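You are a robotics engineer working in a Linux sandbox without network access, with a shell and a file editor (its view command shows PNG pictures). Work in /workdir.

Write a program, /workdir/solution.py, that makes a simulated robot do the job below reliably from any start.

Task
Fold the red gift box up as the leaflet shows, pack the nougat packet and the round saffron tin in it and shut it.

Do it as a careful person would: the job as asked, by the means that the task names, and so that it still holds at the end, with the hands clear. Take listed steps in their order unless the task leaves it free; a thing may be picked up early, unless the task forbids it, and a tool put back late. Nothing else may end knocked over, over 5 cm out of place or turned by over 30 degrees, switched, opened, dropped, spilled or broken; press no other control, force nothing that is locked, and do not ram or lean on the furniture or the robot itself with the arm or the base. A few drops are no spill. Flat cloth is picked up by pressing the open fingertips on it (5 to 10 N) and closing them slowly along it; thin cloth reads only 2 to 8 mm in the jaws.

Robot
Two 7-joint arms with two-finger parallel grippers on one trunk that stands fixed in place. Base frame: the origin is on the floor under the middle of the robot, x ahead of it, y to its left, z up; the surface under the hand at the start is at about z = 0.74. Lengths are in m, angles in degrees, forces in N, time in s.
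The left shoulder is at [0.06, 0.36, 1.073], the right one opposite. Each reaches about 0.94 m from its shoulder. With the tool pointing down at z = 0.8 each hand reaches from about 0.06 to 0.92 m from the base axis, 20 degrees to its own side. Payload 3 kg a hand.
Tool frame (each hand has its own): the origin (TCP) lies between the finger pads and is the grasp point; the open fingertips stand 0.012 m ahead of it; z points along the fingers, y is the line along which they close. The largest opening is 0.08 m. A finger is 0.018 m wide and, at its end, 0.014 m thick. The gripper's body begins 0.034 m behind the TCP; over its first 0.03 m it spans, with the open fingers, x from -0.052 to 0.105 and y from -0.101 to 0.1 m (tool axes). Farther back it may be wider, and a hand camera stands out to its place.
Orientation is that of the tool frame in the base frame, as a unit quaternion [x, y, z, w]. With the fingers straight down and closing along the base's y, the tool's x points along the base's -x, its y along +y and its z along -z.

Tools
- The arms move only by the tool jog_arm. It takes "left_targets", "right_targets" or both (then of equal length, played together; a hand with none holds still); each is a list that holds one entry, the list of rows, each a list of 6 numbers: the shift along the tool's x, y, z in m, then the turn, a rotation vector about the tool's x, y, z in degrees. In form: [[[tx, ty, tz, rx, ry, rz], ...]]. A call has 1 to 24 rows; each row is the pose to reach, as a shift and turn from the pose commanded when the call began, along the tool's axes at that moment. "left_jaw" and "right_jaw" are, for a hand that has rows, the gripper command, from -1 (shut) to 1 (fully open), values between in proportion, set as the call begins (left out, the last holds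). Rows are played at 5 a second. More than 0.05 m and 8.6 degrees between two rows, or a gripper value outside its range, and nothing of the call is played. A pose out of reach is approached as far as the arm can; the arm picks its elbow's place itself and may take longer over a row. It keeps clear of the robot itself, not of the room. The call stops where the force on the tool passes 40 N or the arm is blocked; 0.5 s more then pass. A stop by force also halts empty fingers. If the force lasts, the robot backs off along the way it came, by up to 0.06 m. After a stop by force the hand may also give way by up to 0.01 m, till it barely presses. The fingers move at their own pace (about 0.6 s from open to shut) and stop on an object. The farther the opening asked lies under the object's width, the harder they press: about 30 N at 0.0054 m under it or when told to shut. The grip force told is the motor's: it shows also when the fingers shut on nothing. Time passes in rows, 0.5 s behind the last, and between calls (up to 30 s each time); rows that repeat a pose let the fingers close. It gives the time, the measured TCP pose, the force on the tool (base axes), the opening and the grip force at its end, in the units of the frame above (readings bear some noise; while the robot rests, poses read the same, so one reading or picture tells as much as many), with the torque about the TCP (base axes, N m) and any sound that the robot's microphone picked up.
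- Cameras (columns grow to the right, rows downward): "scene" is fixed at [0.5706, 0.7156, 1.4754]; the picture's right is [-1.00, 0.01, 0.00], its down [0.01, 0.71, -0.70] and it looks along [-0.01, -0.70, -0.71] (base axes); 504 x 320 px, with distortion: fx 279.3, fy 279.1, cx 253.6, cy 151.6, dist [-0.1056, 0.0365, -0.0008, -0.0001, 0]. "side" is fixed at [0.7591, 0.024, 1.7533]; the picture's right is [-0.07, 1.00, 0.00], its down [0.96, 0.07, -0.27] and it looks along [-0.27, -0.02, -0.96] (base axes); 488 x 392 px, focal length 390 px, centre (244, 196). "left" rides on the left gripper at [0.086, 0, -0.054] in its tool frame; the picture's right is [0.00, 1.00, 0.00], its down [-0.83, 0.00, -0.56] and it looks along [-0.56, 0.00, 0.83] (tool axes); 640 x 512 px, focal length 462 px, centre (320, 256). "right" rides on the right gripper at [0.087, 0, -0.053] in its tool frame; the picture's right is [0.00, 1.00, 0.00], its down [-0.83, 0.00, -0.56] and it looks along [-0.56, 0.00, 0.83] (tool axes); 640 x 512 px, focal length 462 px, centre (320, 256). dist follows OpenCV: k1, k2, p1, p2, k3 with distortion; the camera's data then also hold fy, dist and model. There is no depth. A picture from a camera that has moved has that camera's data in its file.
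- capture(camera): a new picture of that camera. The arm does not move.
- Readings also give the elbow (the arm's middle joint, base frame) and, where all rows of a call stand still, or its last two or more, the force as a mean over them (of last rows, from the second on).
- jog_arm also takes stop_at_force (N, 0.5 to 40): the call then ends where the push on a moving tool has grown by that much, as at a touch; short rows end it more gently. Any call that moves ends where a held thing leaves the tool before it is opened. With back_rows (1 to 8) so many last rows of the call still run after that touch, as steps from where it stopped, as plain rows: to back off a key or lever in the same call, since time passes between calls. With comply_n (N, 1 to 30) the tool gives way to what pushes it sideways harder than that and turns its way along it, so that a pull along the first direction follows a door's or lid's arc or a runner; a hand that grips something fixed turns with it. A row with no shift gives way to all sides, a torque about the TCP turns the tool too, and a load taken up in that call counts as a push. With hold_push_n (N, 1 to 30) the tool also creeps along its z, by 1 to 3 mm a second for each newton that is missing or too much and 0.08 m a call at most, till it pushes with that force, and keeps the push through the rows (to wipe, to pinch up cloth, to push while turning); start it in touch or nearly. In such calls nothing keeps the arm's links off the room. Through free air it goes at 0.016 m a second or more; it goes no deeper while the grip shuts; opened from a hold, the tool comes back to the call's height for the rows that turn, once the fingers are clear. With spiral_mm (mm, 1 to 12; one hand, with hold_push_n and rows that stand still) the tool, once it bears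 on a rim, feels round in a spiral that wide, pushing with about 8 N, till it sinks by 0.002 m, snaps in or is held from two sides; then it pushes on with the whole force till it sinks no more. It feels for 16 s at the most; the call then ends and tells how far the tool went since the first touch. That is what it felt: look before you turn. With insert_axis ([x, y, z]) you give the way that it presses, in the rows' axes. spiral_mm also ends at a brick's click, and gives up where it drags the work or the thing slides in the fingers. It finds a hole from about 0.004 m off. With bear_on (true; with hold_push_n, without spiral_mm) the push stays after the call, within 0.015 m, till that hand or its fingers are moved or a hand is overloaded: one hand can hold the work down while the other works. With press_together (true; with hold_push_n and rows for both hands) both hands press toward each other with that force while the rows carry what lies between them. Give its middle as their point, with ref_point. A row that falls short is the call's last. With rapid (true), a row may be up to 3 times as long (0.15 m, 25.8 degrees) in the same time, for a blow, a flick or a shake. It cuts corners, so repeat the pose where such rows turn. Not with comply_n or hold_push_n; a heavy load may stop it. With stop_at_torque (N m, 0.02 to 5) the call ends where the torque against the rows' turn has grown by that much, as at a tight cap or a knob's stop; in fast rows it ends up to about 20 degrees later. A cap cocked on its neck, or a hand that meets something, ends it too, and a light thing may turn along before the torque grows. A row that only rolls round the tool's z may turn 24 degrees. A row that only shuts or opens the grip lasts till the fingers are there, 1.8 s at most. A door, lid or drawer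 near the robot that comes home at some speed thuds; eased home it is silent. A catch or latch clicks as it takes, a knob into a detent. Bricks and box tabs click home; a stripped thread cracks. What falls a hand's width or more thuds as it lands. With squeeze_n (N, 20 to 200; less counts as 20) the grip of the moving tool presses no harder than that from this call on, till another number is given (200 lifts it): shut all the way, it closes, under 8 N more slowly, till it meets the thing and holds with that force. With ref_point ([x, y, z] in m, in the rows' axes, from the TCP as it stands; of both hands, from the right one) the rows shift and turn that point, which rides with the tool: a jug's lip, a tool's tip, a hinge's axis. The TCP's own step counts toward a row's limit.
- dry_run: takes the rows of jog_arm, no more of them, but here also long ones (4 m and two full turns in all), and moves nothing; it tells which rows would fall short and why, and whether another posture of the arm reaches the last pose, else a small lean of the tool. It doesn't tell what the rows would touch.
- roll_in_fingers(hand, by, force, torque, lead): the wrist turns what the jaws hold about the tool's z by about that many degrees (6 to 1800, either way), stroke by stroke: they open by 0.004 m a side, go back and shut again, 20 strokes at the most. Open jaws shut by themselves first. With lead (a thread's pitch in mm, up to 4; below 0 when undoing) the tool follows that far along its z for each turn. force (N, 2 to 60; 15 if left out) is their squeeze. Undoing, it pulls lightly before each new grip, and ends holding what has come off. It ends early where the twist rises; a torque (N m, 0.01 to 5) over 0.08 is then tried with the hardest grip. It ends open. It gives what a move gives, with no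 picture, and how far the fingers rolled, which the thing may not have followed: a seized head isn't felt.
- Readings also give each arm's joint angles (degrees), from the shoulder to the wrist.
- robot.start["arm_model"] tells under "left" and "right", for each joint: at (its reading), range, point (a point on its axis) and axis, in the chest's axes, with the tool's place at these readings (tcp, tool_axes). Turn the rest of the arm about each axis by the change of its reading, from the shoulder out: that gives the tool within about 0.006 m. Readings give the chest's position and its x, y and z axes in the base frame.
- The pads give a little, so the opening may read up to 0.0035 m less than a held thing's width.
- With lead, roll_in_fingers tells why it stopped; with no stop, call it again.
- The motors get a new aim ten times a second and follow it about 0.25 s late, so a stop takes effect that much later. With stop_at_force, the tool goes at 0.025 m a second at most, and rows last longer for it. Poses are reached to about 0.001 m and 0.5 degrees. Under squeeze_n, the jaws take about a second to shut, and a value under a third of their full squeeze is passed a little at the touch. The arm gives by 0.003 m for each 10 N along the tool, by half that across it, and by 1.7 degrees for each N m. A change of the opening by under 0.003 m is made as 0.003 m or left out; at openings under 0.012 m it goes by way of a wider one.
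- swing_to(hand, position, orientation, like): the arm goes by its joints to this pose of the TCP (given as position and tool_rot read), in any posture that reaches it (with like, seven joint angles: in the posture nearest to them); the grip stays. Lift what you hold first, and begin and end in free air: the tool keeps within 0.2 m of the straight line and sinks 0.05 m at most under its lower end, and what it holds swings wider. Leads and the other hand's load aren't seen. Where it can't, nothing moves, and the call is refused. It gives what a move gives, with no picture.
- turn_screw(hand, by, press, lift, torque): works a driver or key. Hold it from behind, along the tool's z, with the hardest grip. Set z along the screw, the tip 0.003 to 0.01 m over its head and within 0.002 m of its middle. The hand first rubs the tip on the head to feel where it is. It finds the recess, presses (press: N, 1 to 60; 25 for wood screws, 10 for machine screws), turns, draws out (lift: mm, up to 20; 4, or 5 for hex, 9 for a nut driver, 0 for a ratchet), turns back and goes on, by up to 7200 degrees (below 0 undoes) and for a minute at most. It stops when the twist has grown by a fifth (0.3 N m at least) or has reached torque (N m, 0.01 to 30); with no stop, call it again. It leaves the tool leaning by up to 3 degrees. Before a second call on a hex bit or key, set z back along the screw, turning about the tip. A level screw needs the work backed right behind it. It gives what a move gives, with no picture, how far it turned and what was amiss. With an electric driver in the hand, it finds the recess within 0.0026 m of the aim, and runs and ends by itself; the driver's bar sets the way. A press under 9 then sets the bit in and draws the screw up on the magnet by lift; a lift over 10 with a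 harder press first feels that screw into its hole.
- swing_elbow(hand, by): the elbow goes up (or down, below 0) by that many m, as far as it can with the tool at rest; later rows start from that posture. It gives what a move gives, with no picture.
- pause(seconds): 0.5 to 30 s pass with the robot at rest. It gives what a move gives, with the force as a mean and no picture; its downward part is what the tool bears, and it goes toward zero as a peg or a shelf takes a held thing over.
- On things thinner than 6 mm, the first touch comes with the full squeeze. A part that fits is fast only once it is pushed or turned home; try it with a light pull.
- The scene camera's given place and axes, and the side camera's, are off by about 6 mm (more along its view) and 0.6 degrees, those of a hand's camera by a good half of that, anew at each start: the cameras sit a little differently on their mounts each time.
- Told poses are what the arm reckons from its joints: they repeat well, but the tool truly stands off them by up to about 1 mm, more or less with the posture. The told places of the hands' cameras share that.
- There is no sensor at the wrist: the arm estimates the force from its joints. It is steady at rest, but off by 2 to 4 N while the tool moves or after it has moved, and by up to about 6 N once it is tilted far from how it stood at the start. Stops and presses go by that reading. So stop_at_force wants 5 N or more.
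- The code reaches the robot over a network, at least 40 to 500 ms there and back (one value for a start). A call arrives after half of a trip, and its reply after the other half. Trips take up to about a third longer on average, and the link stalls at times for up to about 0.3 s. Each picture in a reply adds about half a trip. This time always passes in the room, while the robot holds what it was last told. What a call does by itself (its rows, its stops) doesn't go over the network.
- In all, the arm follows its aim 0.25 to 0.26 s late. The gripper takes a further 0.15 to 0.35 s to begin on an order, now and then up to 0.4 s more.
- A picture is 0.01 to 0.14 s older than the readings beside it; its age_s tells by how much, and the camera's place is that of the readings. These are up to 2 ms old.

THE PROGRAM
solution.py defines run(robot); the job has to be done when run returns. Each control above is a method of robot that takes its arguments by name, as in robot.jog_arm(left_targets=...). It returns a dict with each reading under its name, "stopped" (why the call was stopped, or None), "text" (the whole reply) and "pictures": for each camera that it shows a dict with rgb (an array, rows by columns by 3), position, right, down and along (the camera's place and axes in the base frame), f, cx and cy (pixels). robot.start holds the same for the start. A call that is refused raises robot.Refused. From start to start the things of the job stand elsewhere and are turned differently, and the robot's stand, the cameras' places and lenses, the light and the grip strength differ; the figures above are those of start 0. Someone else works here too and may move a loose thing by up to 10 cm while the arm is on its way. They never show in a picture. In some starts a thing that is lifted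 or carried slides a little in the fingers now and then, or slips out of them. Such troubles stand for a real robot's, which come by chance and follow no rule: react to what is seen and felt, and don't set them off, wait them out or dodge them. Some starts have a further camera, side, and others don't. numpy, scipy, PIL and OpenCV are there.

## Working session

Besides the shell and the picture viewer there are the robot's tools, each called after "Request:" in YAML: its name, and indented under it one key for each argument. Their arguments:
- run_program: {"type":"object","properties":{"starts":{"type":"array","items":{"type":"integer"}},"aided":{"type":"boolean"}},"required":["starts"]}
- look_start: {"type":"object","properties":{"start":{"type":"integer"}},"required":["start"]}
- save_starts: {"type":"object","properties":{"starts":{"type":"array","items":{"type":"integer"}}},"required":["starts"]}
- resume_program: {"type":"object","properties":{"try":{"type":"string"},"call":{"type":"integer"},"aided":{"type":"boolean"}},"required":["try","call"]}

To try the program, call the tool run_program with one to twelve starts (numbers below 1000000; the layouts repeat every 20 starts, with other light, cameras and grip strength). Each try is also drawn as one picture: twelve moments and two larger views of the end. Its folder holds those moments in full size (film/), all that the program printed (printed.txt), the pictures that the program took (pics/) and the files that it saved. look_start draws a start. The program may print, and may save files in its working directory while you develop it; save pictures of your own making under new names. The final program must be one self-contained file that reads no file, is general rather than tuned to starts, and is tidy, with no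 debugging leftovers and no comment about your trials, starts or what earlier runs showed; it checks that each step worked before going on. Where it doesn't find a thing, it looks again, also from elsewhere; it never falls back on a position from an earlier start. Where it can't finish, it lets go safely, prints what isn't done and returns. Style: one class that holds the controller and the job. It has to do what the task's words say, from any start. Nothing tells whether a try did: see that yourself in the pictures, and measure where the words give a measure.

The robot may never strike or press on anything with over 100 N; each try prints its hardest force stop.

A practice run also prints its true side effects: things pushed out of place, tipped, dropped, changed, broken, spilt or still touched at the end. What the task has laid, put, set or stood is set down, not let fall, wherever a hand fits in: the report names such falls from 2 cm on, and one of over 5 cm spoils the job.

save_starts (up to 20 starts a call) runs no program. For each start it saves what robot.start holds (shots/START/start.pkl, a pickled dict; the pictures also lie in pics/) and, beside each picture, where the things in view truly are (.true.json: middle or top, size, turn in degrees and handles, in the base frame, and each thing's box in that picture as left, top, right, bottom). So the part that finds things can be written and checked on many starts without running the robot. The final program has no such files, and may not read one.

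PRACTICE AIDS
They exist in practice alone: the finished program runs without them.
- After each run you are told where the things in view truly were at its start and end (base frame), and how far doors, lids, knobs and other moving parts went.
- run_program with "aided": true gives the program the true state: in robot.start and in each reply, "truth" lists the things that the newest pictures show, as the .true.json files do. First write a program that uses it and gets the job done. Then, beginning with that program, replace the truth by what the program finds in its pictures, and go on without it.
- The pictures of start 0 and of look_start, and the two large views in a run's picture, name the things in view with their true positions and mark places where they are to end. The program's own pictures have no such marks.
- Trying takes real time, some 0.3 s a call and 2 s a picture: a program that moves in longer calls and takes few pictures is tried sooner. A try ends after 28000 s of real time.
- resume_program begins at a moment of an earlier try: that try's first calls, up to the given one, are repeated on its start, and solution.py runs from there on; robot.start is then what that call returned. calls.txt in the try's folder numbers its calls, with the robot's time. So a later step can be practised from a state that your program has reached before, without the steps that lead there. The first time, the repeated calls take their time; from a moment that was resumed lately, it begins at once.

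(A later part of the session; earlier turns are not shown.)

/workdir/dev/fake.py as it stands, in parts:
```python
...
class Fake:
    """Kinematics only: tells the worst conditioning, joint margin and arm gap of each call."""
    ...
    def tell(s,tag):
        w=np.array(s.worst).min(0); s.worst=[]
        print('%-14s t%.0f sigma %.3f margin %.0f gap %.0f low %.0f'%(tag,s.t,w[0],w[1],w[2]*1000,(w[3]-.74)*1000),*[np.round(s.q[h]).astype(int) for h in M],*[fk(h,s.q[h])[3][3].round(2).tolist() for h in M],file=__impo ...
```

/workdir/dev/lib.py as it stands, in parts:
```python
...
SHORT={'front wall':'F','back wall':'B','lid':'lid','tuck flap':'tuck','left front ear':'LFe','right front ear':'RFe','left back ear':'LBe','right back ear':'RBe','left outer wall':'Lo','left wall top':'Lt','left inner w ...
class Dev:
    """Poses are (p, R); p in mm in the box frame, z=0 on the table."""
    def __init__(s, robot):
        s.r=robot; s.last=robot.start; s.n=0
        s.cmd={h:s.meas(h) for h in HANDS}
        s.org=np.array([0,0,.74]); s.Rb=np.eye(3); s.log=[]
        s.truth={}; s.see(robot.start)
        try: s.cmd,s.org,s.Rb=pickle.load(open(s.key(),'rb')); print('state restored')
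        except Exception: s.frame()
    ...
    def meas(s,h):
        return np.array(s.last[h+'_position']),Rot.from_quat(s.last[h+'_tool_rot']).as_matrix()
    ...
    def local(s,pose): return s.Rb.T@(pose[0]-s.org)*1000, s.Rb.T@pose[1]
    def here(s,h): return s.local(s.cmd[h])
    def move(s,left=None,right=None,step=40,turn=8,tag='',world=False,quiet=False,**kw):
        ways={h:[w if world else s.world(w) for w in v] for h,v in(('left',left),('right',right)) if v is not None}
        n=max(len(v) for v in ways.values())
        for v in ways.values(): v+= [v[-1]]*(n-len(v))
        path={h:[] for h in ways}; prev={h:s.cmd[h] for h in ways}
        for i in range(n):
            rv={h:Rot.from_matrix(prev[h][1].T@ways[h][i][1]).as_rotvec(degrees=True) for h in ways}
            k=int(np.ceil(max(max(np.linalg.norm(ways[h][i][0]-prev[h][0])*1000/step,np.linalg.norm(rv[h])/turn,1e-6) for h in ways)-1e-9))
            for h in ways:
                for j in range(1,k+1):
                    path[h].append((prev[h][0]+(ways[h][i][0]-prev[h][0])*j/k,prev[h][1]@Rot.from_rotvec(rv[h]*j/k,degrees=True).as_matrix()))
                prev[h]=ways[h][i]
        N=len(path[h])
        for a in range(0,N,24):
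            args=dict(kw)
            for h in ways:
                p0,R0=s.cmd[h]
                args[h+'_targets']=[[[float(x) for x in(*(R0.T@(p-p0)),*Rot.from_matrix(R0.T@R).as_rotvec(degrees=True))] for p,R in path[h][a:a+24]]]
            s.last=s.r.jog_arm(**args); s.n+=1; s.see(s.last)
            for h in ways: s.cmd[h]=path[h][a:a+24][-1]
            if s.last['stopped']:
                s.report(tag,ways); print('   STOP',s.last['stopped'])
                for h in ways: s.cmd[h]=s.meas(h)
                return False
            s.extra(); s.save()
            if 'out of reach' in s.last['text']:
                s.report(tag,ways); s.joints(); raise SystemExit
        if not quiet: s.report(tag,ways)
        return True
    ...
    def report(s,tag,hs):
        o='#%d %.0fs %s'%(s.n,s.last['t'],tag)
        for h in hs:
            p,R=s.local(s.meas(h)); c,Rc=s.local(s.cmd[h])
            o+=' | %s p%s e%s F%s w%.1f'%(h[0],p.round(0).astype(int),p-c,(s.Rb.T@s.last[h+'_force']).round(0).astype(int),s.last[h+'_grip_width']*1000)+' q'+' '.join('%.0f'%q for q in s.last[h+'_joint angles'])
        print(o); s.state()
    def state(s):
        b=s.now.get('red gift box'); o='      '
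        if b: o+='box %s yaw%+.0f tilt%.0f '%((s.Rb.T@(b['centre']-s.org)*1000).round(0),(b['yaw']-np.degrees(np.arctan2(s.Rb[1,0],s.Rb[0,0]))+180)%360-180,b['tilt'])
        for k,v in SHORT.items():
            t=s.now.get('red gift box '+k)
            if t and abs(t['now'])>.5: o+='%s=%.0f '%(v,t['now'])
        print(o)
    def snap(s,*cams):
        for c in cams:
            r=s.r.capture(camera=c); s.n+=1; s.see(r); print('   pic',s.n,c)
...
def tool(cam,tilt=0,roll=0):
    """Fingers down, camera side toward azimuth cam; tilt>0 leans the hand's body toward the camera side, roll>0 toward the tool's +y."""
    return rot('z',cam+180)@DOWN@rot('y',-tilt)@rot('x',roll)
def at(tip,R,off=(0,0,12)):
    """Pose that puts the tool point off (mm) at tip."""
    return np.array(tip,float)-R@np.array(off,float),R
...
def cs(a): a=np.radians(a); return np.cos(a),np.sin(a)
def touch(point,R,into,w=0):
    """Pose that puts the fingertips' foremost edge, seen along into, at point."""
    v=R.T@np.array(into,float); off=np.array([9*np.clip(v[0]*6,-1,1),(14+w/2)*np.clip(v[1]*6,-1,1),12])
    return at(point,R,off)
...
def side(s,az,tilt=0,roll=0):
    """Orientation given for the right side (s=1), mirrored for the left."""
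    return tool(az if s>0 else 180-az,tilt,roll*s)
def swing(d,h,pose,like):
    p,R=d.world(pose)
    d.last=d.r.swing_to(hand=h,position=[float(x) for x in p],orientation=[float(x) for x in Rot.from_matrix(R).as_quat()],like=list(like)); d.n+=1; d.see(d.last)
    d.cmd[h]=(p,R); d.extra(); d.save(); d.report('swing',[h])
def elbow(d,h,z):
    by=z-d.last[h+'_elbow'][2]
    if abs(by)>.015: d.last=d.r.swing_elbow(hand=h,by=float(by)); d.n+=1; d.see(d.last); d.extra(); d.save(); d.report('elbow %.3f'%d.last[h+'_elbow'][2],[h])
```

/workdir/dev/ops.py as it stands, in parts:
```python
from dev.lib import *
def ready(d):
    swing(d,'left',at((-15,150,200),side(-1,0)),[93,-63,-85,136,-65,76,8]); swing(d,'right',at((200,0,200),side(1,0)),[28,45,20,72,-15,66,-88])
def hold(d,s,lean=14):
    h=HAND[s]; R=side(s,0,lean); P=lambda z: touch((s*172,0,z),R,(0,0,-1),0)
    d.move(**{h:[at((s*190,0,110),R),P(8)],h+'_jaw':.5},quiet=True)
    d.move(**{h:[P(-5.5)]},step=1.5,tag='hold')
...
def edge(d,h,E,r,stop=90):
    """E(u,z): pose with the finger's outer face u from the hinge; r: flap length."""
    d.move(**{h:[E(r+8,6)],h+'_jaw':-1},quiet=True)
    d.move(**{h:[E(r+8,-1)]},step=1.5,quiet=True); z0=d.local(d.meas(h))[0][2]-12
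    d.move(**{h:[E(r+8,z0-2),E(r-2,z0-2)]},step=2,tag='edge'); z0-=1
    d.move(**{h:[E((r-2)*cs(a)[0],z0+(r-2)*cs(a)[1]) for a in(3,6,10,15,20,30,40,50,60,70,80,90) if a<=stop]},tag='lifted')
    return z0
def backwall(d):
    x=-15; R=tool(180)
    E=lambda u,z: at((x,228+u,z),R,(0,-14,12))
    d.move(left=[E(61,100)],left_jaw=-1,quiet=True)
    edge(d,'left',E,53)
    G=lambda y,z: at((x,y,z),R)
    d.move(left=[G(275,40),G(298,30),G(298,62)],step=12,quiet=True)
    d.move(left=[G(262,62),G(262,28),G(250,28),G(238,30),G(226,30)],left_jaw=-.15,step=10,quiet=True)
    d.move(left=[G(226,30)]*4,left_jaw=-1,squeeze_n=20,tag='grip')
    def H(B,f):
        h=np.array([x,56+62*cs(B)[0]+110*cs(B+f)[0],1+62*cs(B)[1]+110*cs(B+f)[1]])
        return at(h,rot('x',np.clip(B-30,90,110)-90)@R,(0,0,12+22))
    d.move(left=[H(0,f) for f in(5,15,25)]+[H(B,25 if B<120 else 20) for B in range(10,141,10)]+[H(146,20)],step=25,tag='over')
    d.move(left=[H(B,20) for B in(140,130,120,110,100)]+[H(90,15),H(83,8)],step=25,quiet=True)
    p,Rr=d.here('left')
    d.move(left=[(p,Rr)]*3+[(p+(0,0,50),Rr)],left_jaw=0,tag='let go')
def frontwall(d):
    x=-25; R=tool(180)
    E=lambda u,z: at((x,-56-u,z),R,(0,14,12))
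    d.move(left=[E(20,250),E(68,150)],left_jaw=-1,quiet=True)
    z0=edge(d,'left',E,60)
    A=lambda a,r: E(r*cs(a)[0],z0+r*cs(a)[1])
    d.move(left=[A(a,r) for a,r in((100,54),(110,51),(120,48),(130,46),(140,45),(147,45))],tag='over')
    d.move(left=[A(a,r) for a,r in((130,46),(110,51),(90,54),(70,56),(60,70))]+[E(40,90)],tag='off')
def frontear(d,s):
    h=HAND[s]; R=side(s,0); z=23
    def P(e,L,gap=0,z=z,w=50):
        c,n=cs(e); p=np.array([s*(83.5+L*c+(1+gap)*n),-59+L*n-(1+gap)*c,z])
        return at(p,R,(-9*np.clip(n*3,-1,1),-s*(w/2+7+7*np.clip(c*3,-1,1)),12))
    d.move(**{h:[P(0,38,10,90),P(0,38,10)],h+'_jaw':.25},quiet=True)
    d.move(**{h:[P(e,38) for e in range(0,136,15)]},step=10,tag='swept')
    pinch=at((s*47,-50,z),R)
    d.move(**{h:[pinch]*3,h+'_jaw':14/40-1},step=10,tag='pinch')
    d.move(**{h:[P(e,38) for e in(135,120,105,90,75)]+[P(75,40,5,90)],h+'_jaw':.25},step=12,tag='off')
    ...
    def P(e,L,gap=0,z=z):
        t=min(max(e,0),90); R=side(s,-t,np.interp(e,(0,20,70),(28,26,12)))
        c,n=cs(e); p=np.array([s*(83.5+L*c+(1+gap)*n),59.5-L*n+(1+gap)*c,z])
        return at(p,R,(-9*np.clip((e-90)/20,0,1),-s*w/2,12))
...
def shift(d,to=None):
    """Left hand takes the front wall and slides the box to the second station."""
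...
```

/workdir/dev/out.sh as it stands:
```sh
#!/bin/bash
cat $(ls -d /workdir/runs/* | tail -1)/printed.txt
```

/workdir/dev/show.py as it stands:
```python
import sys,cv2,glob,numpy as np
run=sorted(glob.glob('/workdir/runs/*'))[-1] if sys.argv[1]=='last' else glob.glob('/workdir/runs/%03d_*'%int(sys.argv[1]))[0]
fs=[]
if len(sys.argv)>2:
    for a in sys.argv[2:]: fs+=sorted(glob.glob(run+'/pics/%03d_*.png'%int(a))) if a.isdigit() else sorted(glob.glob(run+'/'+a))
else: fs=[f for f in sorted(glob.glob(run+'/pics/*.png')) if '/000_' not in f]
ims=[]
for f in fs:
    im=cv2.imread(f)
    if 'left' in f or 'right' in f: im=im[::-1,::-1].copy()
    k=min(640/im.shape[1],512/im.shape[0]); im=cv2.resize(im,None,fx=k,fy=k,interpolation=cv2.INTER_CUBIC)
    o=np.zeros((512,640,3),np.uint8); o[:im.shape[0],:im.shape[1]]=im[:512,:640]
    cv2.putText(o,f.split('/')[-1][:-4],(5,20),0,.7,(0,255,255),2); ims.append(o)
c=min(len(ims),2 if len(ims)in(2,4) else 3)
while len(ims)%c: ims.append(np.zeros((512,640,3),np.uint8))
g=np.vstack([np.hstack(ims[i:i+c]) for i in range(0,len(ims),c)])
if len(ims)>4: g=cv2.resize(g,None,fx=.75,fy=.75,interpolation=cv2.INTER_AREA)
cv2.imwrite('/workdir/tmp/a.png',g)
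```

```bash
cd /workdir; dev/out.sh | head -60 | cut -c1-200; python3 dev/show.py last 29 43
```

```text
#3 10s down | l p[-91 246  13] e[0.3 0.1 0. ] F[ 1 -1  0] w0.0 q-11 20 -1 158 13 2 -32 | r p[152 -80  13] e[-0.  0.  0.] F[1 0 1] w0.0 q20 61 26 78 -31 48 -118
      box [0. 0. 1.] yaw+0 tilt0 
#6 21s drag | l p[-83 238  13] e[0.2 0.2 0.3] F[ 0  0 -1] w0.0 q-14 28 -0 138 0 14 -50 | r p[144 -72  13] e[0.2 0.1 0.1] F[ 1  1 -1] w0.0 q24 50 22 97 -27 38 -85
      box [0. 0. 1.] yaw-1 tilt0 
   pic 8 side
      box [0. 0. 1.] yaw-1 tilt0 
    left [-14.8, 12.3, -0.6, 140.6, -0.2, 27.0, -49.9]
    right [19.5, 38.4, 26.5, 101.7, -22.8, 45.2, -87.6]
#9 27s swing | l p[-15 150 212] e[ 0.1 -0.3  0.2] F[ 0  1 -1] w0.0 q89 -59 -84 136 -64 72 7
      box [0. 0. 1.] yaw-1 tilt0 
#10 29s swing | r p[200   0 212] e[0.3 0.4 0.2] F[0 0 0] w0.0 q23 46 27 72 -20 67 -95
      box [0. 0. 1.] yaw-1 tilt0 
#12 34s hold | r p[167   1  16] e[0.4 1.  7.4] F[-1 -5 12] w59.7 q22 66 28 69 -15 54 -100
      box [1. 1. 1.] yaw+0 tilt0 
#16 42s edge | l p[-16 297  12] e[-1.4  4.3  2.2] F[-1 10  3] w0.0 q104 -72 -115 113 -82 61 -3
      box [ 1. -0.  1.] yaw+0 tilt0 
#17 46s lifted | l p[-15 242  63] e[-0.1  0.3  0.4] F[0 1 0] w0.0 q100 -67 -109 123 -79 62 2
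      box [ 3. -4.  1.] yaw+1 tilt0 tuck=85 
#20 56s grip | l p[-15 225  43] e[ 0.2 -1.   0.7] F[ 2  0 -1] w2.0 q101 -68 -111 125 -81 61 4
      box [ 2. -2.  1.] yaw+0 tilt0 B=1 lid=4 tuck=84 
#22 64s over | l p[ -15 -113   94] e[ 0.1  0.4 -0. ] F[4 2 2] w2.0 q130 -40 -98 151 -81 62 62
      box [ 2. -2.  2.] yaw+0 tilt0 B=143 lid=24 tuck=-55 RBe=-4 Ro=-2 Rt=1 Ri=1 
#24 70s let go | l p[-15  62 256] e[ 0.   0.4 -0.4] F[ 1  0 -3] w40.0 q88 -58 -73 142 -57 75 15
      box [ 1. -2.  1.] yaw+0 tilt0 B=71 lid=8 tuck=-2 RBe=-1 Rw=-1 
#25 72s elbow 1.213 | l p[-15  62 256] e[-0.1  0.  -0.2] F[ 2  0 -1] w40.0 q92 -68 -73 141 -63 83 19
      box [ 1. -2.  1.] yaw+0 tilt0 B=71 lid=8 tuck=-2 RBe=-1 Rw=-1 
#29 80s edge | l p[ -26 -132   12] e[-0.7 -4.1  2.2] F[-1 -8  5] w0.0 q128 -62 -114 149 -95 54 58
      box [ 2. -1.  1.] yaw+0 tilt0 B=71 RBe=-1 Lo=1 Rw=-1 
#30 83s lifted | l p[-25 -70  69] e[-0.   0.5  0. ] F[-1  1  0] w0.0 q113 -57 -104 152 -84 55 44
      box [ 8. 24.  1.] yaw-8 tilt0 B=63 RFe=1 LBe=-1 RBe=-1 Lo=1 Lt=-1 Rw=-1 
#31 85s over | l p[-25 -32  35] e[ 0.   0.1 -0.4] F[ 0  0 -1] w0.0 q114 -58 -111 149 -89 52 41
      box [ 8. 24.  1.] yaw-8 tilt0 B=63 RFe=1 LBe=-1 RBe=-1 Lo=1 Lt=-1 Rw=-1 
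#32 87s off | l p[ -26 -110  102] e[-0.6 -0.4  0. ] F[-1  0 -1] w0.0 q114 -56 -96 154 -79 58 48
      box [ 8. 24.  1.] yaw-8 tilt0 B=63 lid=7 RFe=1 RBe=-1 Lo=1 Lt=-1 Rw=-1 
   pic 33 scene
#34 89s elbow 1.206 | l p[ -25 -110  102] e[-0.2  0.3  0.2] F[0 0 0] w0.0 q113 -64 -95 154 -82 64 49
      box [ 8. 24.  1.] yaw-8 tilt0 B=63 lid=7 RFe=1 RBe=-1 Lo=1 Lt=-1 Rw=-1 
#37 96s grip | l p[-30 -57  52] e[-0.5 -0.2  0.1] F[ 1  0 -2] w0.0 q111 -64 -106 151 -90 60 44
      box [ 8. 24.  1.] yaw-8 tilt0 B=63 RFe=1 LBe=-1 RBe=-1 Lo=1 Lt=-1 Rw=-1 
#39 102s shifted | l p[-30 -57  52] e[-0.1  0.5  0. ] F[ 1  0 -1] w0.0 q101 -64 -106 146 -88 60 -12 | r p[196   0 118] e[ 0.  -0.3 -0.2] F[ 2  0 -2] w59.7 q16 39 26 102 -5 37 -65
      box [ 15. -45.   1.] yaw+32 tilt0 B=59 lid=7 RFe=1 LBe=-1 Lo=1 Lt=-1 
#41 107s hold | r p[166   1  15] e[-0.4  0.5  6.9] F[ 3 -4 12] w59.7 q22 53 22 94 -9 30 -62
      box [ 14. -45.   1.] yaw+32 tilt0 B=59 lid=7 LBe=-1 RBe=-1 Lo=1 Lt=-1 
#42 109s let go | l p[-30 -60 112] e[-0.1 -0.3 -0.2] F[1 1 0] w40.0 q95 -62 -95 149 -79 64 -15
      box [ 14. -45.   1.] yaw+32 tilt0 B=59 lid=7 LBe=-1 RBe=-1 Lo=1 Lt=-1 
   pic 43 scene
   pic 44 side
#46 118s swept | l p[-66 -56  35] e[-0.1  0.   0.3] F[ 1  0 -2] w49.9 q124 -29 -133 150 -66 23 -24
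      box [ 14. -45.   1.] yaw+32 tilt0 B=45 LBe=-2 RBe=-1 Lo=1 Lt=-1 Li=-1 Lw=-1 
#47 120s pinch | l p[-47 -50  35] e[-0.2 -0.1  0.1] F[-1  1 -2] w20.0 q127 -30 -132 148 -65 25 -22
      box [ 14. -45.   1.] yaw+32 tilt0 B=45 lid=6 LBe=-2 RBe=-1 Lo=1 Lt=-1 Lw=-1 
#48 124s off | l p[-109  -60  102] e[-0.5 -0.4 -0.2] F[ 1  1 -1] w49.9 q90 -14 -100 158 -38 24 -49
      box [ 14. -45.   1.] yaw+32 tilt0 B=45 lid=6 LBe=-2 RBe=-1 Lo=1 Lt=-1 Li=-1 Lw=-1 
#49 126s elbow 1.216 | l p[-109  -60  102] e[-0.6 -0.2 -0.1] F[ 1  0 -1] w49.9 q81 -62 -96 153 -81 62 -25
      box [ 14. -45.   1.] yaw+32 tilt0 B=45 lid=6 LBe=-2 RBe=-1 Lo=1 Lt=-1 Li=-1 Lw=-1 
#50 129s behind ear | l p[-132   44   39] e[-1.2  0.2  0.6] F[-2  0  1] w49.9 q81 -83 -112 134 -77 49 -51
      box [ 15. -45.   8.] yaw+32 tilt4 B=25 lid=20 tuck=-2 RFe=4 LBe=-1 RBe=3 Ro=4 Lw=41 
#51 131s e90 | l p[-103    7   38] e[-43.4  -7.5  -1.2] F[ 2  0 -2] w49.9 q84 -75 -112 144 -103 48 14
      box [ 69. -23.   1.] yaw+47 tilt0 B=35 lid=9 tuck=-2 LBe=35 RBe=1 Lw=65 
   STOP stopped in row 9 (right hand): the force on the tool passed its limit at 40 N (the readings are from after the stop); the commanded pose is now the measured oneTraceback (most recent call last):
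  File "/workdir/dev/show.py", line 15, in <module>
    while len(ims)%c: ims.append(np.zeros((512,640,3),np.uint8))
          ~~~~~~~~^~
ZeroDivisionError: integer modulo by zero
```

```bash
cd /workdir; cat > solution.py <<'E'
import sys; sys.path.insert(0,'/workdir')
from dev.ops import *
def run(robot):
    d=Dev(robot); d.snap('side'); d.state(); print(list(d.now))
    x=-25; R=tool(180); r=60
    E=lambda u,z: at((x,-56-u,z),R,(0,14,12))
    d.move(left=[E(20,250),E(68,150)],left_jaw=-1,quiet=True)
    d.move(left=[E(r+8,6)],quiet=True); d.snap('left','scene')
    d.move(left=[E(r+8,-1)],right=[d.here('right')],step=1.5,tag='down'); z0=d.local(d.meas('left'))[0][2]-12
    for u in (r+4,r+1,r-2): d.move(left=[E(u,z0-2)],right=[d.here('right')],step=2,tag='u%d'%u)
    z0-=1
    for a in (1,2,3,6,10,15,20,30,40): d.move(left=[E((r-2)*cs(a)[0],z0+(r-2)*cs(a)[1])],right=[d.here('right')],tag='a%d'%a)
    d.snap('left','scene','right')
E
sed -i "s/+' q'+' '.join('%.0f'%q for q in s.last\[h+'_joint angles'\])/+(' q'+' '.join('%.0f'%q for q in s.last[h+'_joint angles']) if s.showq else '')/; s/^class Dev:/class Dev:\n    showq=False/" dev/lib.py
```

```text
(no output)
```

Request:
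resume_program:
  try: "026_start13"
  call: 25
  aided: true

```text
start 13: the program ran to its end; ended at 97 s after 21 calls; force stops 0; side effects: gift box front is still touched; gift box right inner is still touched; picture: runs/027_start13/film.png
truly, at the start (base frame, m): red gift box middle [0.472, 0.203, 0.741], turned -7.0 degrees; nougat packet middle [0.494, -0.176, 0.759], turned 118.0 degrees; red gift box inside top [0.473, 0.207, 0.742], turned -7.0 degrees; round saffron tin middle [0.576, -0.125, 0.758], turned 130.0 degrees; gift board middle [0.532, -0.152, 0.744], turned 122.0 degrees; red gift box back wall middle [0.483, 0.29, 0.741], turned to -0.0 degrees (shut 90.0, open 0.0); red gift box lid middle [0.494, 0.375, 0.741], turned to 0.0 degrees (shut 90.0, open 0.0); red gift box right back ear middle [0.59, 0.274, 0.741], turned to 0.0 degrees (shut 90.0, open 0.0); red gift box left back ear middle [0.376, 0.302, 0.741], turned to 0.0 degrees (shut 90.0, open 0.0); red gift box right lid wing middle [0.595, 0.363, 0.741], turned to 0.0 degrees (shut 90.0, open 0.0); red gift box right outer wall middle [0.588, 0.188, 0.741], turned to -0.0 degrees (shut 90.0, open 0.0); red gift box left lid wing middle [0.395, 0.389, 0.741], turned to 0.0 degrees (shut 90.0, open 0.0); red gift box right front ear middle [0.568, 0.105, 0.741], turned to -0.0 degrees (shut 90.0, open 0.0); red gift box left outer wall middle [0.356, 0.218, 0.741], turned to -0.0 degrees (shut 90.0, open 0.0); red gift box right wall top middle [0.621, 0.184, 0.741], turned to 0.0 degrees (shut 90.0, open 0.0); red gift box tuck flap middle [0.505, 0.457, 0.741], turned to -0.0 degrees (shut 90.0, open 0.0)
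truly, at the end (base frame, m): red gift box middle [0.473, 0.246, 0.768], turned -39.0 degrees; nougat packet middle [0.494, -0.176, 0.759], turned 118.0 degrees; red gift box inside top [0.476, 0.249, 0.769], turned -39.0 degrees; round saffron tin middle [0.576, -0.125, 0.758], turned 130.0 degrees; red gift box right wall top middle [0.587, 0.152, 0.741], turned to 4.5 degrees (shut 90.0, open 0.0); red gift box right inner wall middle [0.613, 0.131, 0.741], turned to 4.4 degrees (shut 90.0, open 0.0); red gift box right outer wall middle [0.562, 0.173, 0.746], turned to 2.2 degrees (shut 90.0, open 0.0); red gift box front wall middle [0.418, 0.179, 0.77], turned to 5.1 degrees (shut 90.0, open 0.0); red gift box right back ear middle [0.601, 0.227, 0.773], turned to -1.3 degrees (shut 90.0, open 0.0); red gift box left front ear middle [0.337, 0.247, 0.791], turned to 0.5 degrees (shut 90.0, open 0.0); red gift box right front ear middle [0.501, 0.113, 0.749], turned to 0.1 degrees (shut 90.0, open 0.0); red gift box right lid wing middle [0.624, 0.239, 0.859], turned to -0.7 degrees (shut 90.0, open 0.0); red gift box left outer wall middle [0.384, 0.319, 0.79], turned to 0.5 degrees (shut 90.0, open 0.0); red gift box back wall middle [0.52, 0.294, 0.796], turned to 69.4 degrees (shut 90.0, open 0.0); red gift box left wall top middle [0.359, 0.34, 0.797], turned to 0.1 degrees (shut 90.0, open 0.0); red gift box lid middle [0.547, 0.302, 0.877], turned to 7.9 degrees (shut 90.0, open 0.0)
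truly, parts that move: red gift box back wall turns from 90 (shut) to 0 (open) degrees: -0 at the start, -0 to 142.8 on the way, 69.4 at the end; red gift box lid turns from 90 (shut) to 0 (open) degrees: 0 at the start, 0 to 23.5 on the way, 7.9 at the end; red gift box right back ear turns from 90 (shut) to 0 (open) degrees: 0 at the start, -3.6 to 0.1 on the way, -1.3 at the end; red gift box left back ear turns from 90 (shut) to 0 (open) degrees: 0 at the start, -1.3 to 0.1 on the way, -1.3 at the end; red gift box right lid wing turns from 90 (shut) to 0 (open) degrees: 0 at the start, -0.7 to 0.3 on the way, -0.7 at the end; red gift box right outer wall turns from 90 (shut) to 0 (open) degrees: -0 at the start, -2.6 to 2.2 on the way, 2.2 at the end; red gift box left lid wing turns from 90 (shut) to 0 (open) degrees: 0 at the start, 0 to 0 on the way, 0 at the end; red gift box right front ear turns from 90 (shut) to 0 (open) degrees: -0 at the start, -0 to 0.1 on the way, 0.1 at the end
 pic 5 scene
#6 80s down | l p[ -25 -138   13] e[0.2 0.1 1.6] F[-1 -1  5] w0.0 | r p[166   4  16] e[0. 0. 0.] F[ 1 -1 11] w59.7
      box [0. 0. 1.] yaw+0 tilt0 B=71 lid=8 RBe=-1 Lo=1 Rw=-1 
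#7 81s u64 | l p[ -25 -136   12] e[ 0.5 -2.3  1.6] F[ 0 -7  5] w0.0 | r p[166   4  16] e[-0.  0.  0.] F[ 2 -1 11] w59.7
      box [0. 0. 1.] yaw+0 tilt0 B=71 lid=8 RBe=-1 Lo=1 Rw=-1 
#8 83s u61 | l p[ -25 -133   12] e[ 0.4 -2.1  1.9] F[-1 -6  5] w0.0 | r p[166   4  16] e[-0.  0.  0.] F[ 2 -1 11] w59.7
      box [0. 0. 1.] yaw+0 tilt0 B=71 lid=8 RBe=-1 Lo=1 Rw=-1 
#9 84s u58 | l p[ -25 -131   13] e[ 0.4 -2.8  2. ] F[ 0 -8  4] w0.0 | r p[166   4  16] e[-0.  0.  0.] F[ 2 -1 11] w59.7
      box [0. 0. 1.] yaw+0 tilt0 B=71 lid=8 RBe=-1 Lo=1 Rw=-1 
#10 85s a1 | l p[ -25 -129   13] e[ 0.  -0.6 -0. ] F[-1 -5 -1] w0.0 | r p[166   4  16] e[0.3 0.3 0. ] F[ 2  0 10] w59.7
      box [1. 2. 1.] yaw-1 tilt0 B=71 lid=8 RBe=-1 Lo=1 Rw=-1 
#11 86s a2 | l p[ -25 -129   13] e[-0.1 -0.6 -0.2] F[ 0 -5 -1] w0.0 | r p[166   4  16] e[0.2 0.4 0. ] F[ 2  0 10] w59.7
      box [1. 2. 1.] yaw-1 tilt0 F=1 B=71 lid=8 RBe=-1 Lo=1 Rw=-1 
#12 88s a3 | l p[ -25 -129   14] e[ 0.4 -0.6 -0.2] F[-1 -5 -2] w0.0 | r p[166   4  16] e[0.2 0.4 0. ] F[ 2  0 10] w59.7
      box [1. 2. 1.] yaw-1 tilt0 F=1 B=71 lid=8 RBe=-1 Lo=1 Rw=-1 
#13 89s a6 | l p[ -25 -128   18] e[ 0.5 -0.7  0.1] F[-2 -5 -1] w0.0 | r p[166   4  16] e[0.2 0.4 0. ] F[ 2  1 10] w59.7
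      box [1. 2. 2.] yaw-1 tilt1 F=3 B=71 lid=8 RBe=-1 Lo=1 Rw=-1 
#14 90s a10 | l p[ -24 -128   21] e[ 0.5 -0.6 -0.2] F[-2 -4 -2] w0.0 | r p[166   4  16] e[0.3 0.5 0. ] F[ 2  1 10] w59.7
      box [0. 3. 6.] yaw-1 tilt2 F=3 B=71 lid=8 RBe=-1 Lo=1 Ri=1 Rw=-1 
#15 91s a15 | l p[ -25 -126   26] e[ 0.5 -0.  -0.3] F[-1 -4 -2] w0.0 | r p[166   4  16] e[0.5 0.3 0. ] F[ 2  1 10] w59.4
      box [2. 5. 9.] yaw-1 tilt3 F=4 B=70 lid=8 RBe=-1 Lo=1 Ri=2 Rw=-1 
#16 92s a20 | l p[ -25 -125   31] e[ 0.4 -0.1 -0.7] F[-3 -4 -2] w0.0 | r p[166   4  16] e[0.5 0.3 0. ] F[ 2  2 10] w59.4
      box [ 2.  6. 13.] yaw-2 tilt5 F=4 B=70 lid=8 RBe=-1 Lo=1 Ri=2 Rw=-1 
#17 93s a30 | l p[ -25 -121   39] e[ 0.3 -0.3 -1.2] F[ 0 -2 -2] w0.0 | r p[166   4  16] e[0.5 0.3 0. ] F[2 1 9] w59.4
      box [ 4.  9. 20.] yaw-3 tilt8 F=5 B=70 lid=8 RBe=-1 Ro=1 Ri=3 Rw=-1 
#18 95s a40 | l p[ -25 -115   48] e[-0.  -0.6 -0.6] F[ 0 -4 -1] w0.0 | r p[167   4  16] e[0.6 0.2 0. ] F[1 1 9] w59.4
      box [ 6. 14. 28.] yaw-4 tilt11 F=5 B=69 lid=8 RBe=-1 Ro=2 Ri=4 Rw=-1 
   pic 19 left
   pic 20 scene
   pic 21 right
```

```bash
cd /workdir; python3 - <<'E'
s=open('dev/ops.py').read()
a=s.index('def frontwall'); b=s.index('def frontear')
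s=s[:a]+'''def holdbase(d):
    R=tool(90,20); P=lambda z: touch((0,38,z),R,(0,0,-1),0)
    d.move(left=[at((0,45,110),R),P(8)],left_jaw=.5,quiet=True)
    d.move(left=[P(-5.5)],step=1.5,tag='hold')
def frontwall(d):
    x=27
    E=lambda u,z: at((x,-56-u,z),tool(-90,np.interp(u,(-20,45),(15,0))),(-9,0,12))
    d.move(right=[E(68,150)],right_jaw=-1,quiet=True)
    z0=edge(d,'right',E,60,50)
    A=lambda a,r: E(r*cs(a)[0],z0+r*cs(a)[1])
    d.move(right=[A(a,r) for a,r in((60,53),(75,48),(90,46))],tag='up')
    d.move(right=[A(a,r) for a,r in((100,46),(110,46),(120,46),(130,46),(140,46),(147,46))],tag='over')
    d.move(right=[A(a,r) for a,r in((130,46),(110,46),(90,46),(70,50),(60,70))]+[E(40,110)],tag='off')
'''+s[b:]
s=s.replace("swing(d,'left',at((-15,150,200),side(-1,0)),[93,-63,-85,136,-65,76,8]); swing(d,'right',at((200,0,200),side(1,0)),[28,45,20,72,-15,66,-88])",
"swing(d,'left',at((0,60,200),tool(90,20)),LL); swing(d,'right',at((27,-140,200),tool(-90)),LR)")
s=s.replace("def ready","LL=[93,-63,-85,136,-65,76,90]; LR=[28,25,20,110,-15,46,0]\ndef ready")
s=s.replace("def backwall(d):\n    x=-15; R=tool(180)\n    E=lambda u,z: at((x,228+u,z),R,(0,-14,12))\n    d.move(left=[E(61,100)],left_jaw=-1,quiet=True)\n",
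"def backwall(d):\n    x=-15; R=tool(180)\n    E=lambda u,z: at((x,228+u,z),R,(0,-14,12))\n    d.move(left=[at((0,50,60),tool(90,20)),E(61,100)],left_jaw=-1,quiet=True); elbow(d,'left',1.22); hold(d,1)\n")
open('dev/ops.py','w').write(s)
E
cat > tmp/dry.py <<'E'
import sys,io,contextlib,copy; sys.path.insert(0,'.')
from dev.ops import *; from dev.fake import *
Dev.save=lambda s:None
st=(.46,.24,-35)
with contextlib.redirect_stdout(io.StringIO()):
    f=Fake(st); d=Dev(f); ready(d); elbow(d,'left',1.21); holdbase(d); f.tell('hold')
    for n,op in(('front',frontwall),('back',backwall),('shift',shift)):
        op(d); d.r.tell(n)
E
python3 tmp/dry.py 2>&1
```

```text
hold           t14 sigma 0.122 margin 27 gap 109 low 139 [ 108  -72 -115  135  -72   53  -77] [ 30  15  25 119  -9  47   5] [0.23, 0.63, 1.14] [0.18, -0.25, 1.36]
front          t28 sigma 0.090 margin 50 gap 28 low 152 [ 108  -72 -115  135  -72   53  -77] [ 34  29  21 113 -16  39  10] [0.23, 0.63, 1.14] [0.23, -0.21, 1.31]
back           t68 sigma 0.057 margin 19 gap 42 low 151 [ 83 -47 -71 143 -49  66  10] [ 17  69  36  68 -25  55 -96] [0.11, 0.58, 1.31] [0.35, -0.22, 1.12]
shift          t84 sigma 0.073 margin 18 gap 52 low 139 [ 98 -37 -98 151 -63  42 -22] [ 16  56  29  94 -20  31 -56] [0.17, 0.55, 1.32] [0.34, -0.24, 1.19]
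```

```bash
cd /workdir; cat > solution.py <<'E'
import sys; sys.path.insert(0,'/workdir')
from dev.ops import *
def run(robot):
    d=Dev(robot); ready(d); d.snap('side'); holdbase(d); frontwall(d); backwall(d); d.snap('scene'); elbow(d,'left',1.21); shift(d); d.snap('scene','side')
E
python3 - <<'E'
s=open('/workdir/dev/lib.py').read()
s=s.replace("s.report(tag,ways); print('   STOP',s.last['stopped'])","s.report(tag,ways); print('   STOP',s.last['stopped'])\n                if 'stop_at_force' not in kw: raise SystemExit")
open('/workdir/dev/lib.py','w').write(s)
E
```

```text
(no output)
```

Request:
resume_program:
  try: "026_start13"
  call: 8
  aided: true

```text
start 13: the program ran to its end; ended at 123 s after 40 calls; force stops 0; side effects: gift box right front ear is still touched; gift box right inner is still touched; picture: runs/028_start13/film.png
truly, at the start (base frame, m): red gift box middle [0.472, 0.203, 0.741], turned -7.0 degrees; nougat packet middle [0.494, -0.176, 0.759], turned 118.0 degrees; red gift box inside top [0.473, 0.207, 0.742], turned -7.0 degrees; round saffron tin middle [0.576, -0.125, 0.758], turned 130.0 degrees; gift board middle [0.532, -0.152, 0.744], turned 122.0 degrees; red gift box back wall middle [0.483, 0.29, 0.741], turned to -0.0 degrees (shut 90.0, open 0.0); red gift box lid middle [0.494, 0.375, 0.741], turned to 0.0 degrees (shut 90.0, open 0.0); red gift box right back ear middle [0.59, 0.274, 0.741], turned to 0.0 degrees (shut 90.0, open 0.0); red gift box left back ear middle [0.376, 0.302, 0.741], turned to 0.0 degrees (shut 90.0, open 0.0); red gift box right lid wing middle [0.595, 0.363, 0.741], turned to 0.0 degrees (shut 90.0, open 0.0); red gift box right outer wall middle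 [0.588, 0.188, 0.741], turned to -0.0 degrees (shut 90.0, open 0.0); red gift box left lid wing middle [0.395, 0.389, 0.741], turned to 0.0 degrees (shut 90.0, open 0.0); red gift box right front ear middle [0.568, 0.105, 0.741], turned to -0.0 degrees (shut 90.0, open 0.0); red gift box left outer wall middle [0.356, 0.218, 0.741], turned to -0.0 degrees (shut 90.0, open 0.0); red gift box right wall top middle [0.621, 0.184, 0.741], turned to 0.0 degrees (shut 90.0, open 0.0); red gift box tuck flap middle [0.505, 0.457, 0.741], turned to -0.0 degrees (shut 90.0, open 0.0)
truly, at the end (base frame, m): red gift box middle [0.461, 0.242, 0.741], turned -36.0 degrees; nougat packet middle [0.494, -0.176, 0.759], turned 118.0 degrees; red gift box inside top [0.464, 0.245, 0.742], turned -36.0 degrees; round saffron tin middle [0.576, -0.125, 0.758], turned 130.0 degrees; red gift box right wall top middle [0.583, 0.154, 0.741], turned to -0.1 degrees (shut 90.0, open 0.0); red gift box right inner wall middle [0.61, 0.135, 0.741], turned to 0.1 degrees (shut 90.0, open 0.0); red gift box right outer wall middle [0.556, 0.173, 0.741], turned to 0.0 degrees (shut 90.0, open 0.0); red gift box right front ear middle [0.499, 0.109, 0.741], turned to -0.0 degrees (shut 90.0, open 0.0); red gift box lid middle [0.535, 0.345, 0.834], turned to 5.9 degrees (shut 90.0, open 0.0); red gift box back wall middle [0.506, 0.303, 0.765], turned to 49.6 degrees (shut 90.0, open 0.0); red gift box left lid wing middle [0.454, 0.404, 0.834], turned to 0.0 degrees (shut 90.0, open 0.0); red gift box left back ear middle [0.417, 0.366, 0.763], turned to -1.4 degrees (shut 90.0, open 0.0); red gift box right back ear middle [0.593, 0.24, 0.763], turned to -1.2 degrees (shut 90.0, open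 0.0); red gift box left outer wall middle [0.366, 0.31, 0.741], turned to 0.1 degrees (shut 90.0, open 0.0); red gift box tuck flap middle [0.563, 0.383, 0.901], turned to -1.1 degrees (shut 90.0, open 0.0); red gift box front wall middle [0.411, 0.171, 0.741], turned to 0.0 degrees (shut 90.0, open 0.0)
truly, parts that move: red gift box back wall turns from 90 (shut) to 0 (open) degrees: -0 at the start, -0 to 144.2 on the way, 49.6 at the end; red gift box lid turns from 90 (shut) to 0 (open) degrees: 0 at the start, 0 to 22.2 on the way, 5.9 at the end; red gift box right back ear turns from 90 (shut) to 0 (open) degrees: 0 at the start, -4.7 to 0.1 on the way, -1.2 at the end; red gift box left back ear turns from 90 (shut) to 0 (open) degrees: 0 at the start, -1.4 to 0 on the way, -1.4 at the end; red gift box right lid wing turns from 90 (shut) to 0 (open) degrees: 0 at the start, 0 to 0.1 on the way, 0.1 at the end; red gift box right outer wall turns from 90 (shut) to 0 (open) degrees: -0 at the start, -10.2 to 0.1 on the way, 0 at the end; red gift box left lid wing turns from 90 (shut) to 0 (open) degrees: 0 at the start, 0 to 0 on the way, 0 at the end; red gift box right front ear turns from 90 (shut) to 0 (open) degrees: -0 at the start, -1.6 to 0.1 on the way, -0 at the end
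#1 27s swing | l p[  0  64 212] e[-0.1 -0.3  0.3] F[ 2  0 -1] w0.0
      box [0. 0. 1.] yaw+0 tilt0 
#2 31s swing | r p[  27 -140  212] e[0.  0.2 0.4] F[ 1  0 -1] w0.0
      box [0. 0. 1.] yaw+0 tilt0 
   pic 3 side
#5 36s hold | l p[ 0 34 16] e[-0.2 -0.   7.4] F[-4 -1 19] w59.4
      box [0. 0. 1.] yaw+0 tilt0 
#9 44s edge | r p[  27 -125   12] e[-0.3 -2.4  2.1] F[  1 -11   7] w0.0
      box [1. 1. 1.] yaw+1 tilt0 
#10 46s lifted | r p[  27 -103   56] e[ 0.1 -0.3  0.6] F[ 1  0 -2] w0.0
      box [1. 1. 1.] yaw+1 tilt0 F=1 
#11 48s up | r p[ 27 -67  56] e[-0.4 -0.3  0.3] F[1 1 0] w0.0
      box [1. 1. 1.] yaw+1 tilt0 F=1 
#12 50s over | r p[ 27 -30  36] e[-0.1 -0.6  2.4] F[ 1 -5  4] w0.0
      box [1. 1. 1.] yaw+1 tilt0 F=1 
#13 53s off | r p[  27 -106  122] e[ 0.1 -0.5  0.2] F[1 0 0] w0.0
      box [1. 1. 1.] yaw+1 tilt0 F=1 
#15 58s elbow 1.211 | l p[-15 303 112] e[ 0.2 -0.2 -0.3] F[1 2 1] w0.0
      box [0. 1. 1.] yaw+1 tilt0 F=1 
#17 65s hold | r p[166   1  15] e[0.  0.6 6.9] F[ 1 -4 13] w59.4
      box [1. 2. 1.] yaw+1 tilt0 F=1 
#20 70s edge | l p[-17 298  13] e[-1.9  4.7  2.3] F[-2 13  3] w0.0
      box [1. 1. 1.] yaw+1 tilt0 F=1 
#21 74s lifted | l p[-15 242  63] e[-0.3  0.4  0.9] F[0 3 1] w0.0
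      box [ 3. -3.  1.] yaw+2 tilt0 F=1 tuck=87 
#24 84s grip | l p[-15 226  42] e[ 0.2 -0.1 -0.1] F[0 3 0] w2.0
      box [ 2. -1.  1.] yaw+1 tilt0 F=1 B=1 lid=4 tuck=84 
#26 92s over | l p[ -14 -112   95] e[1.2 2.  0.7] F[7 6 0] w2.0
      box [0. 0. 5.] yaw+1 tilt3 F=1 B=144 lid=22 tuck=-55 LFe=3 RBe=-5 Ro=-10 Rt=3 Ri=4 
#28 98s let go | l p[-16  62 257] e[-0.7  0.1  0.2] F[ 0  1 -1] w40.0
      box [-1.  1.  1.] yaw+1 tilt0 F=1 B=72 lid=7 tuck=-1 RBe=-1 
   pic 29 scene
#30 101s elbow 1.223 | l p[-15  61 257] e[ 0.  -0.2  0.2] F[ 0  1 -1] w40.0
      box [-1.  1.  1.] yaw+1 tilt0 F=1 B=72 lid=7 tuck=-1 RBe=-1 
#33 108s grip | l p[-31 -57  53] e[-0.7 -0.3  0.6] F[1 1 0] w0.0
      box [-1.  1.  1.] yaw+1 tilt0 F=1 B=72 LFe=1 LBe=-1 RBe=-1 
#35 114s shifted | l p[-31 -57  53] e[-0.5  0.2  0.1] F[ 3  0 -1] w0.0 | r p[197   1 119] e[0.8 1.  0.3] F[ 2  1 -1] w59.4
      box [ 21. -67.   9.] yaw+39 tilt8 F=1 B=57 lid=6 LFe=1 LBe=-1 
#37 119s hold | r p[166   0  15] e[-0.6  0.4  7. ] F[ 3 -4 12] w59.4
      box [ 21. -67.   1.] yaw+39 tilt0 B=50 lid=6 LBe=-1 RBe=-1 
#38 121s let go | l p[-30 -61 112] e[-0.2 -1.  -0.4] F[ 1  1 -1] w40.0
      box [ 21. -67.   1.] yaw+39 tilt0 B=50 lid=6 tuck=-1 LBe=-1 RBe=-1 
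   pic 39 scene
   pic 40 side
```

```bash
cd /workdir; cat runs/028_start13/calls.txt | sed -n 9,20p | tr '\n' ';'; cat > solution.py <<'E'
import sys; sys.path.insert(0,'/workdir')
from dev.ops import *
def run(robot):
    d=Dev(robot); x=27; r=60; h='right'
    E=lambda u,z: at((x,-56-u,z),tool(-90),(-9,0,12))
    d.move(right=[E(68,150),E(r+8,6)],right_jaw=-1,quiet=True)
    d.move(right=[E(r+8,-1)],step=1.5,tag='down'); z0=d.local(d.meas(h))[0][2]-12; print(z0)
    for dz in(-1,-.5,0,.3): d.move(right=[E(r+8,z0+dz)],tag='dz%.1f'%dz)
    for u in (r+4,r+1,r-1,r-2,r-3,r-4): d.move(right=[E(u,z0+.3)],step=2,tag='u%d'%u); print(d.local(d.meas(h))[0][2]-12-z0)
    for a in (1,2,3,6,10,15,20,30,40): d.move(right=[E((r-4)*cs(a)[0],z0+.3+(r-4)*cs(a)[1])],tag='a%d'%a)
E
```

```text
9 27.4 s swing_to;10 30.8 s swing_to;11 31.2 s capture;12 33.7 s jog_arm;13 36.5 s jog_arm;14 38.0 s jog_arm;15 39.8 s jog_arm;16 41.8 s jog_arm;17 44.0 s jog_arm;18 46.5 s jog_arm;19 48.3 s jog_arm;20 50.4 s jog_arm;
```

Request:
resume_program:
  try: "028_start13"
  call: 13
  aided: true

```text
start 13: the program ran to its end; ended at 53 s after 12 calls; force stops 1, the hardest at 40 N; side effects: gift box is still touched; picture: runs/029_start13/film.png
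truly, at the start (base frame, m): red gift box middle [0.472, 0.203, 0.741], turned -7.0 degrees; nougat packet middle [0.494, -0.176, 0.759], turned 118.0 degrees; red gift box inside top [0.473, 0.207, 0.742], turned -7.0 degrees; round saffron tin middle [0.576, -0.125, 0.758], turned 130.0 degrees; gift board middle [0.532, -0.152, 0.744], turned 122.0 degrees; red gift box back wall middle [0.483, 0.29, 0.741], turned to -0.0 degrees (shut 90.0, open 0.0); red gift box lid middle [0.494, 0.375, 0.741], turned to 0.0 degrees (shut 90.0, open 0.0); red gift box right back ear middle [0.59, 0.274, 0.741], turned to 0.0 degrees (shut 90.0, open 0.0); red gift box left back ear middle [0.376, 0.302, 0.741], turned to 0.0 degrees (shut 90.0, open 0.0); red gift box right lid wing middle [0.595, 0.363, 0.741], turned to 0.0 degrees (shut 90.0, open 0.0); red gift box right outer wall middle [0.588, 0.188, 0.741], turned to -0.0 degrees (shut 90.0, open 0.0); red gift box left lid wing middle [0.395, 0.389, 0.741], turned to 0.0 degrees (shut 90.0, open 0.0); red gift box right front ear middle [0.568, 0.105, 0.741], turned to -0.0 degrees (shut 90.0, open 0.0); red gift box left outer wall middle [0.356, 0.218, 0.741], turned to -0.0 degrees (shut 90.0, open 0.0); red gift box right wall top middle [0.621, 0.184, 0.741], turned to 0.0 degrees (shut 90.0, open 0.0); red gift box tuck flap middle [0.505, 0.457, 0.741], turned to -0.0 degrees (shut 90.0, open 0.0)
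truly, at the end (base frame, m): red gift box middle [0.462, 0.242, 0.741], turned -35.0 degrees; nougat packet middle [0.494, -0.176, 0.759], turned 118.0 degrees; red gift box inside top [0.465, 0.245, 0.742], turned -35.0 degrees; round saffron tin middle [0.576, -0.125, 0.758], turned 130.0 degrees; red gift box front wall middle [0.412, 0.171, 0.741], turned to 0.0 degrees (shut 90.0, open 0.0); red gift box back wall middle [0.512, 0.313, 0.741], turned to 0.0 degrees (shut 90.0, open 0.0); red gift box right front ear middle [0.502, 0.109, 0.741], turned to 0.0 degrees (shut 90.0, open 0.0); red gift box left back ear middle [0.423, 0.374, 0.741], turned to 0.0 degrees (shut 90.0, open 0.0); red gift box right back ear middle [0.6, 0.249, 0.741], turned to 0.0 degrees (shut 90.0, open 0.0); red gift box left outer wall middle [0.367, 0.309, 0.741], turned to 0.0 degrees (shut 90.0, open 0.0); red gift box right outer wall middle [0.558, 0.174, 0.741], turned to 0.0 degrees (shut 90.0, open 0.0); red gift box left front ear middle [0.325, 0.234, 0.741], turned to 0.0 degrees (shut 90.0, open 0.0); red gift box lid middle [0.562, 0.383, 0.741], turned to -0.0 degrees (shut 90.0, open 0.0); red gift box left wall top middle [0.339, 0.328, 0.741], turned to 0.0 degrees (shut 90.0, open 0.0); red gift box right wall top middle [0.585, 0.155, 0.741], turned to 0.0 degrees (shut 90.0, open 0.0); red gift box left lid wing middle [0.48, 0.442, 0.741], turned to 0.0 degrees (shut 90.0, open 0.0)
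truly, parts that move: red gift box back wall turns from 90 (shut) to 0 (open) degrees: -0 at the start, -0 to -0 on the way, 0 at the end; red gift box lid turns from 90 (shut) to 0 (open) degrees: 0 at the start, 0 to 0 on the way, -0 at the end; red gift box right back ear turns from 90 (shut) to 0 (open) degrees: 0 at the start, 0 to 0 on the way, 0 at the end; red gift box left back ear turns from 90 (shut) to 0 (open) degrees: 0 at the start, 0 to 0 on the way, 0 at the end; red gift box right lid wing turns from 90 (shut) to 0 (open) degrees: 0 at the start, 0 to 0 on the way, 0 at the end; red gift box right outer wall turns from 90 (shut) to 0 (open) degrees: -0 at the start, -0 to -0 on the way, 0 at the end; red gift box left lid wing turns from 90 (shut) to 0 (open) degrees: 0 at the start, 0 to 0 on the way, 0 at the end; red gift box right front ear turns from 90 (shut) to 0 (open) degrees: -0 at the start, -0 to -0 on the way, 0 at the end
#2 41s down | r p[  28 -134   12] e[ 1.  -0.6  1.1] F[1 0 2] w0.0
      box [0. 0. 1.] yaw+0 tilt0 
0.09999999999999787
#3 42s dz-1.0 | r p[  28 -134   12] e[ 1.  -0.6  1. ] F[1 0 2] w0.0
      box [1. 1. 1.] yaw+0 tilt0 
#4 43s dz-0.5 | r p[  28 -134   12] e[ 1.  -0.6  0.5] F[2 0 2] w0.0
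      box [1. 1. 1.] yaw+0 tilt0 
#5 44s dz0.0 | r p[  28 -134   12] e[ 0.7 -1.   0. ] F[ 1  0 -1] w0.0
      box [1. 1. 1.] yaw+0 tilt0 
#6 45s dz0.3 | r p[  28 -134   12] e[ 0.9 -0.8 -0.1] F[1 0 0] w0.0
      box [1. 1. 1.] yaw+0 tilt0 
#7 47s u64 | r p[  28 -130   13] e[ 1.2 -0.8  0.3] F[ 1  0 -1] w0.0
      box [1. 1. 1.] yaw+0 tilt0 
0.6000000000000458
#8 48s u61 | r p[  28 -127   12] e[ 0.8 -0.8  0. ] F[ 0 -1  0] w0.0
      box [1. 1. 1.] yaw+0 tilt0 
0.29999999999996696
#9 49s u59 | r p[  28 -127   12] e[ 1.1 -2.5 -0.1] F[ 1 -7  1] w0.0
      box [1. 1. 1.] yaw+0 tilt0 
0.19999999999997797
#10 50s u58 | r p[  29 -126   12] e[ 1.6 -2.7 -0.1] F[ 1 -7  1] w0.0
      box [1. 1. 1.] yaw+1 tilt0 
0.19999999999997797
#11 52s u57 | r p[  29 -126   12] e[ 1.6 -3.7 -0.1] F[ 0 -9  2] w0.0
      box [1. 1. 1.] yaw+1 tilt0 
0.19999999999997797
#12 53s u56 | r p[  28 -125   12] e[ 1.3 -3.7 -0.1] F[2 0 0] w0.0
      box [0. 3. 1.] yaw+1 tilt0 
   STOP stopped in row 1 (left hand): the force on the tool passed its limit at 40 N (the readings are from after the stop); the commanded pose is now the measured one
```

```bash
cd /workdir; cat > solution.py <<'E'
import sys; sys.path.insert(0,'/workdir')
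from dev.ops import *
def run(robot):
    d=Dev(robot); x=27; r=60; h='right'; z0=.1
    p,R=d.here('left'); d.move(left=[(p+(0,0,2),R)],tag='softer')
    for name,R,off in(('side',tool(-90),(-9,0,12)),('side lean in',tool(-90,-8),(-9,0,12)),('outer',tool(0),(0,-14,12))):
        print(name)
        E=lambda u,z: at((x,-56-u,z),R,off)
        d.move(right=[E(70,60),E(r+10,6)],right_jaw=-1,quiet=True)
        d.move(right=[E(r+10,-1)],step=1.5,tag='down'); z0=d.local(d.meas(h))[0][2]-E(0,0)[0][2]; print(z0)
        for u in (r+4,r+2,r+1,r,r-1): d.move(right=[E(u,z0+.3)],left=[d.here('left')],step=2,tag='u%d'%u)
        for a in (1,2,4,8): d.move(right=[E((r-1)*cs(a)[0],z0+.3+(r-1)*cs(a)[1])],tag='a%d'%a)
        d.move(right=[E(r-1,z0+.3),E(70,z0+.5),E(70,30)],step=4,tag='back')
E
sed -i "s/    def state(s):/    def state(s,short=None):/; s/        print(o)\$/        if o!=getattr(s,'said',0): print(o)\n        s.said=o/" dev/lib.py; grep -n "said" dev/lib.py
```

```text
78:        if o!=getattr(s,'said',0): print(o)
79:        s.said=o
```

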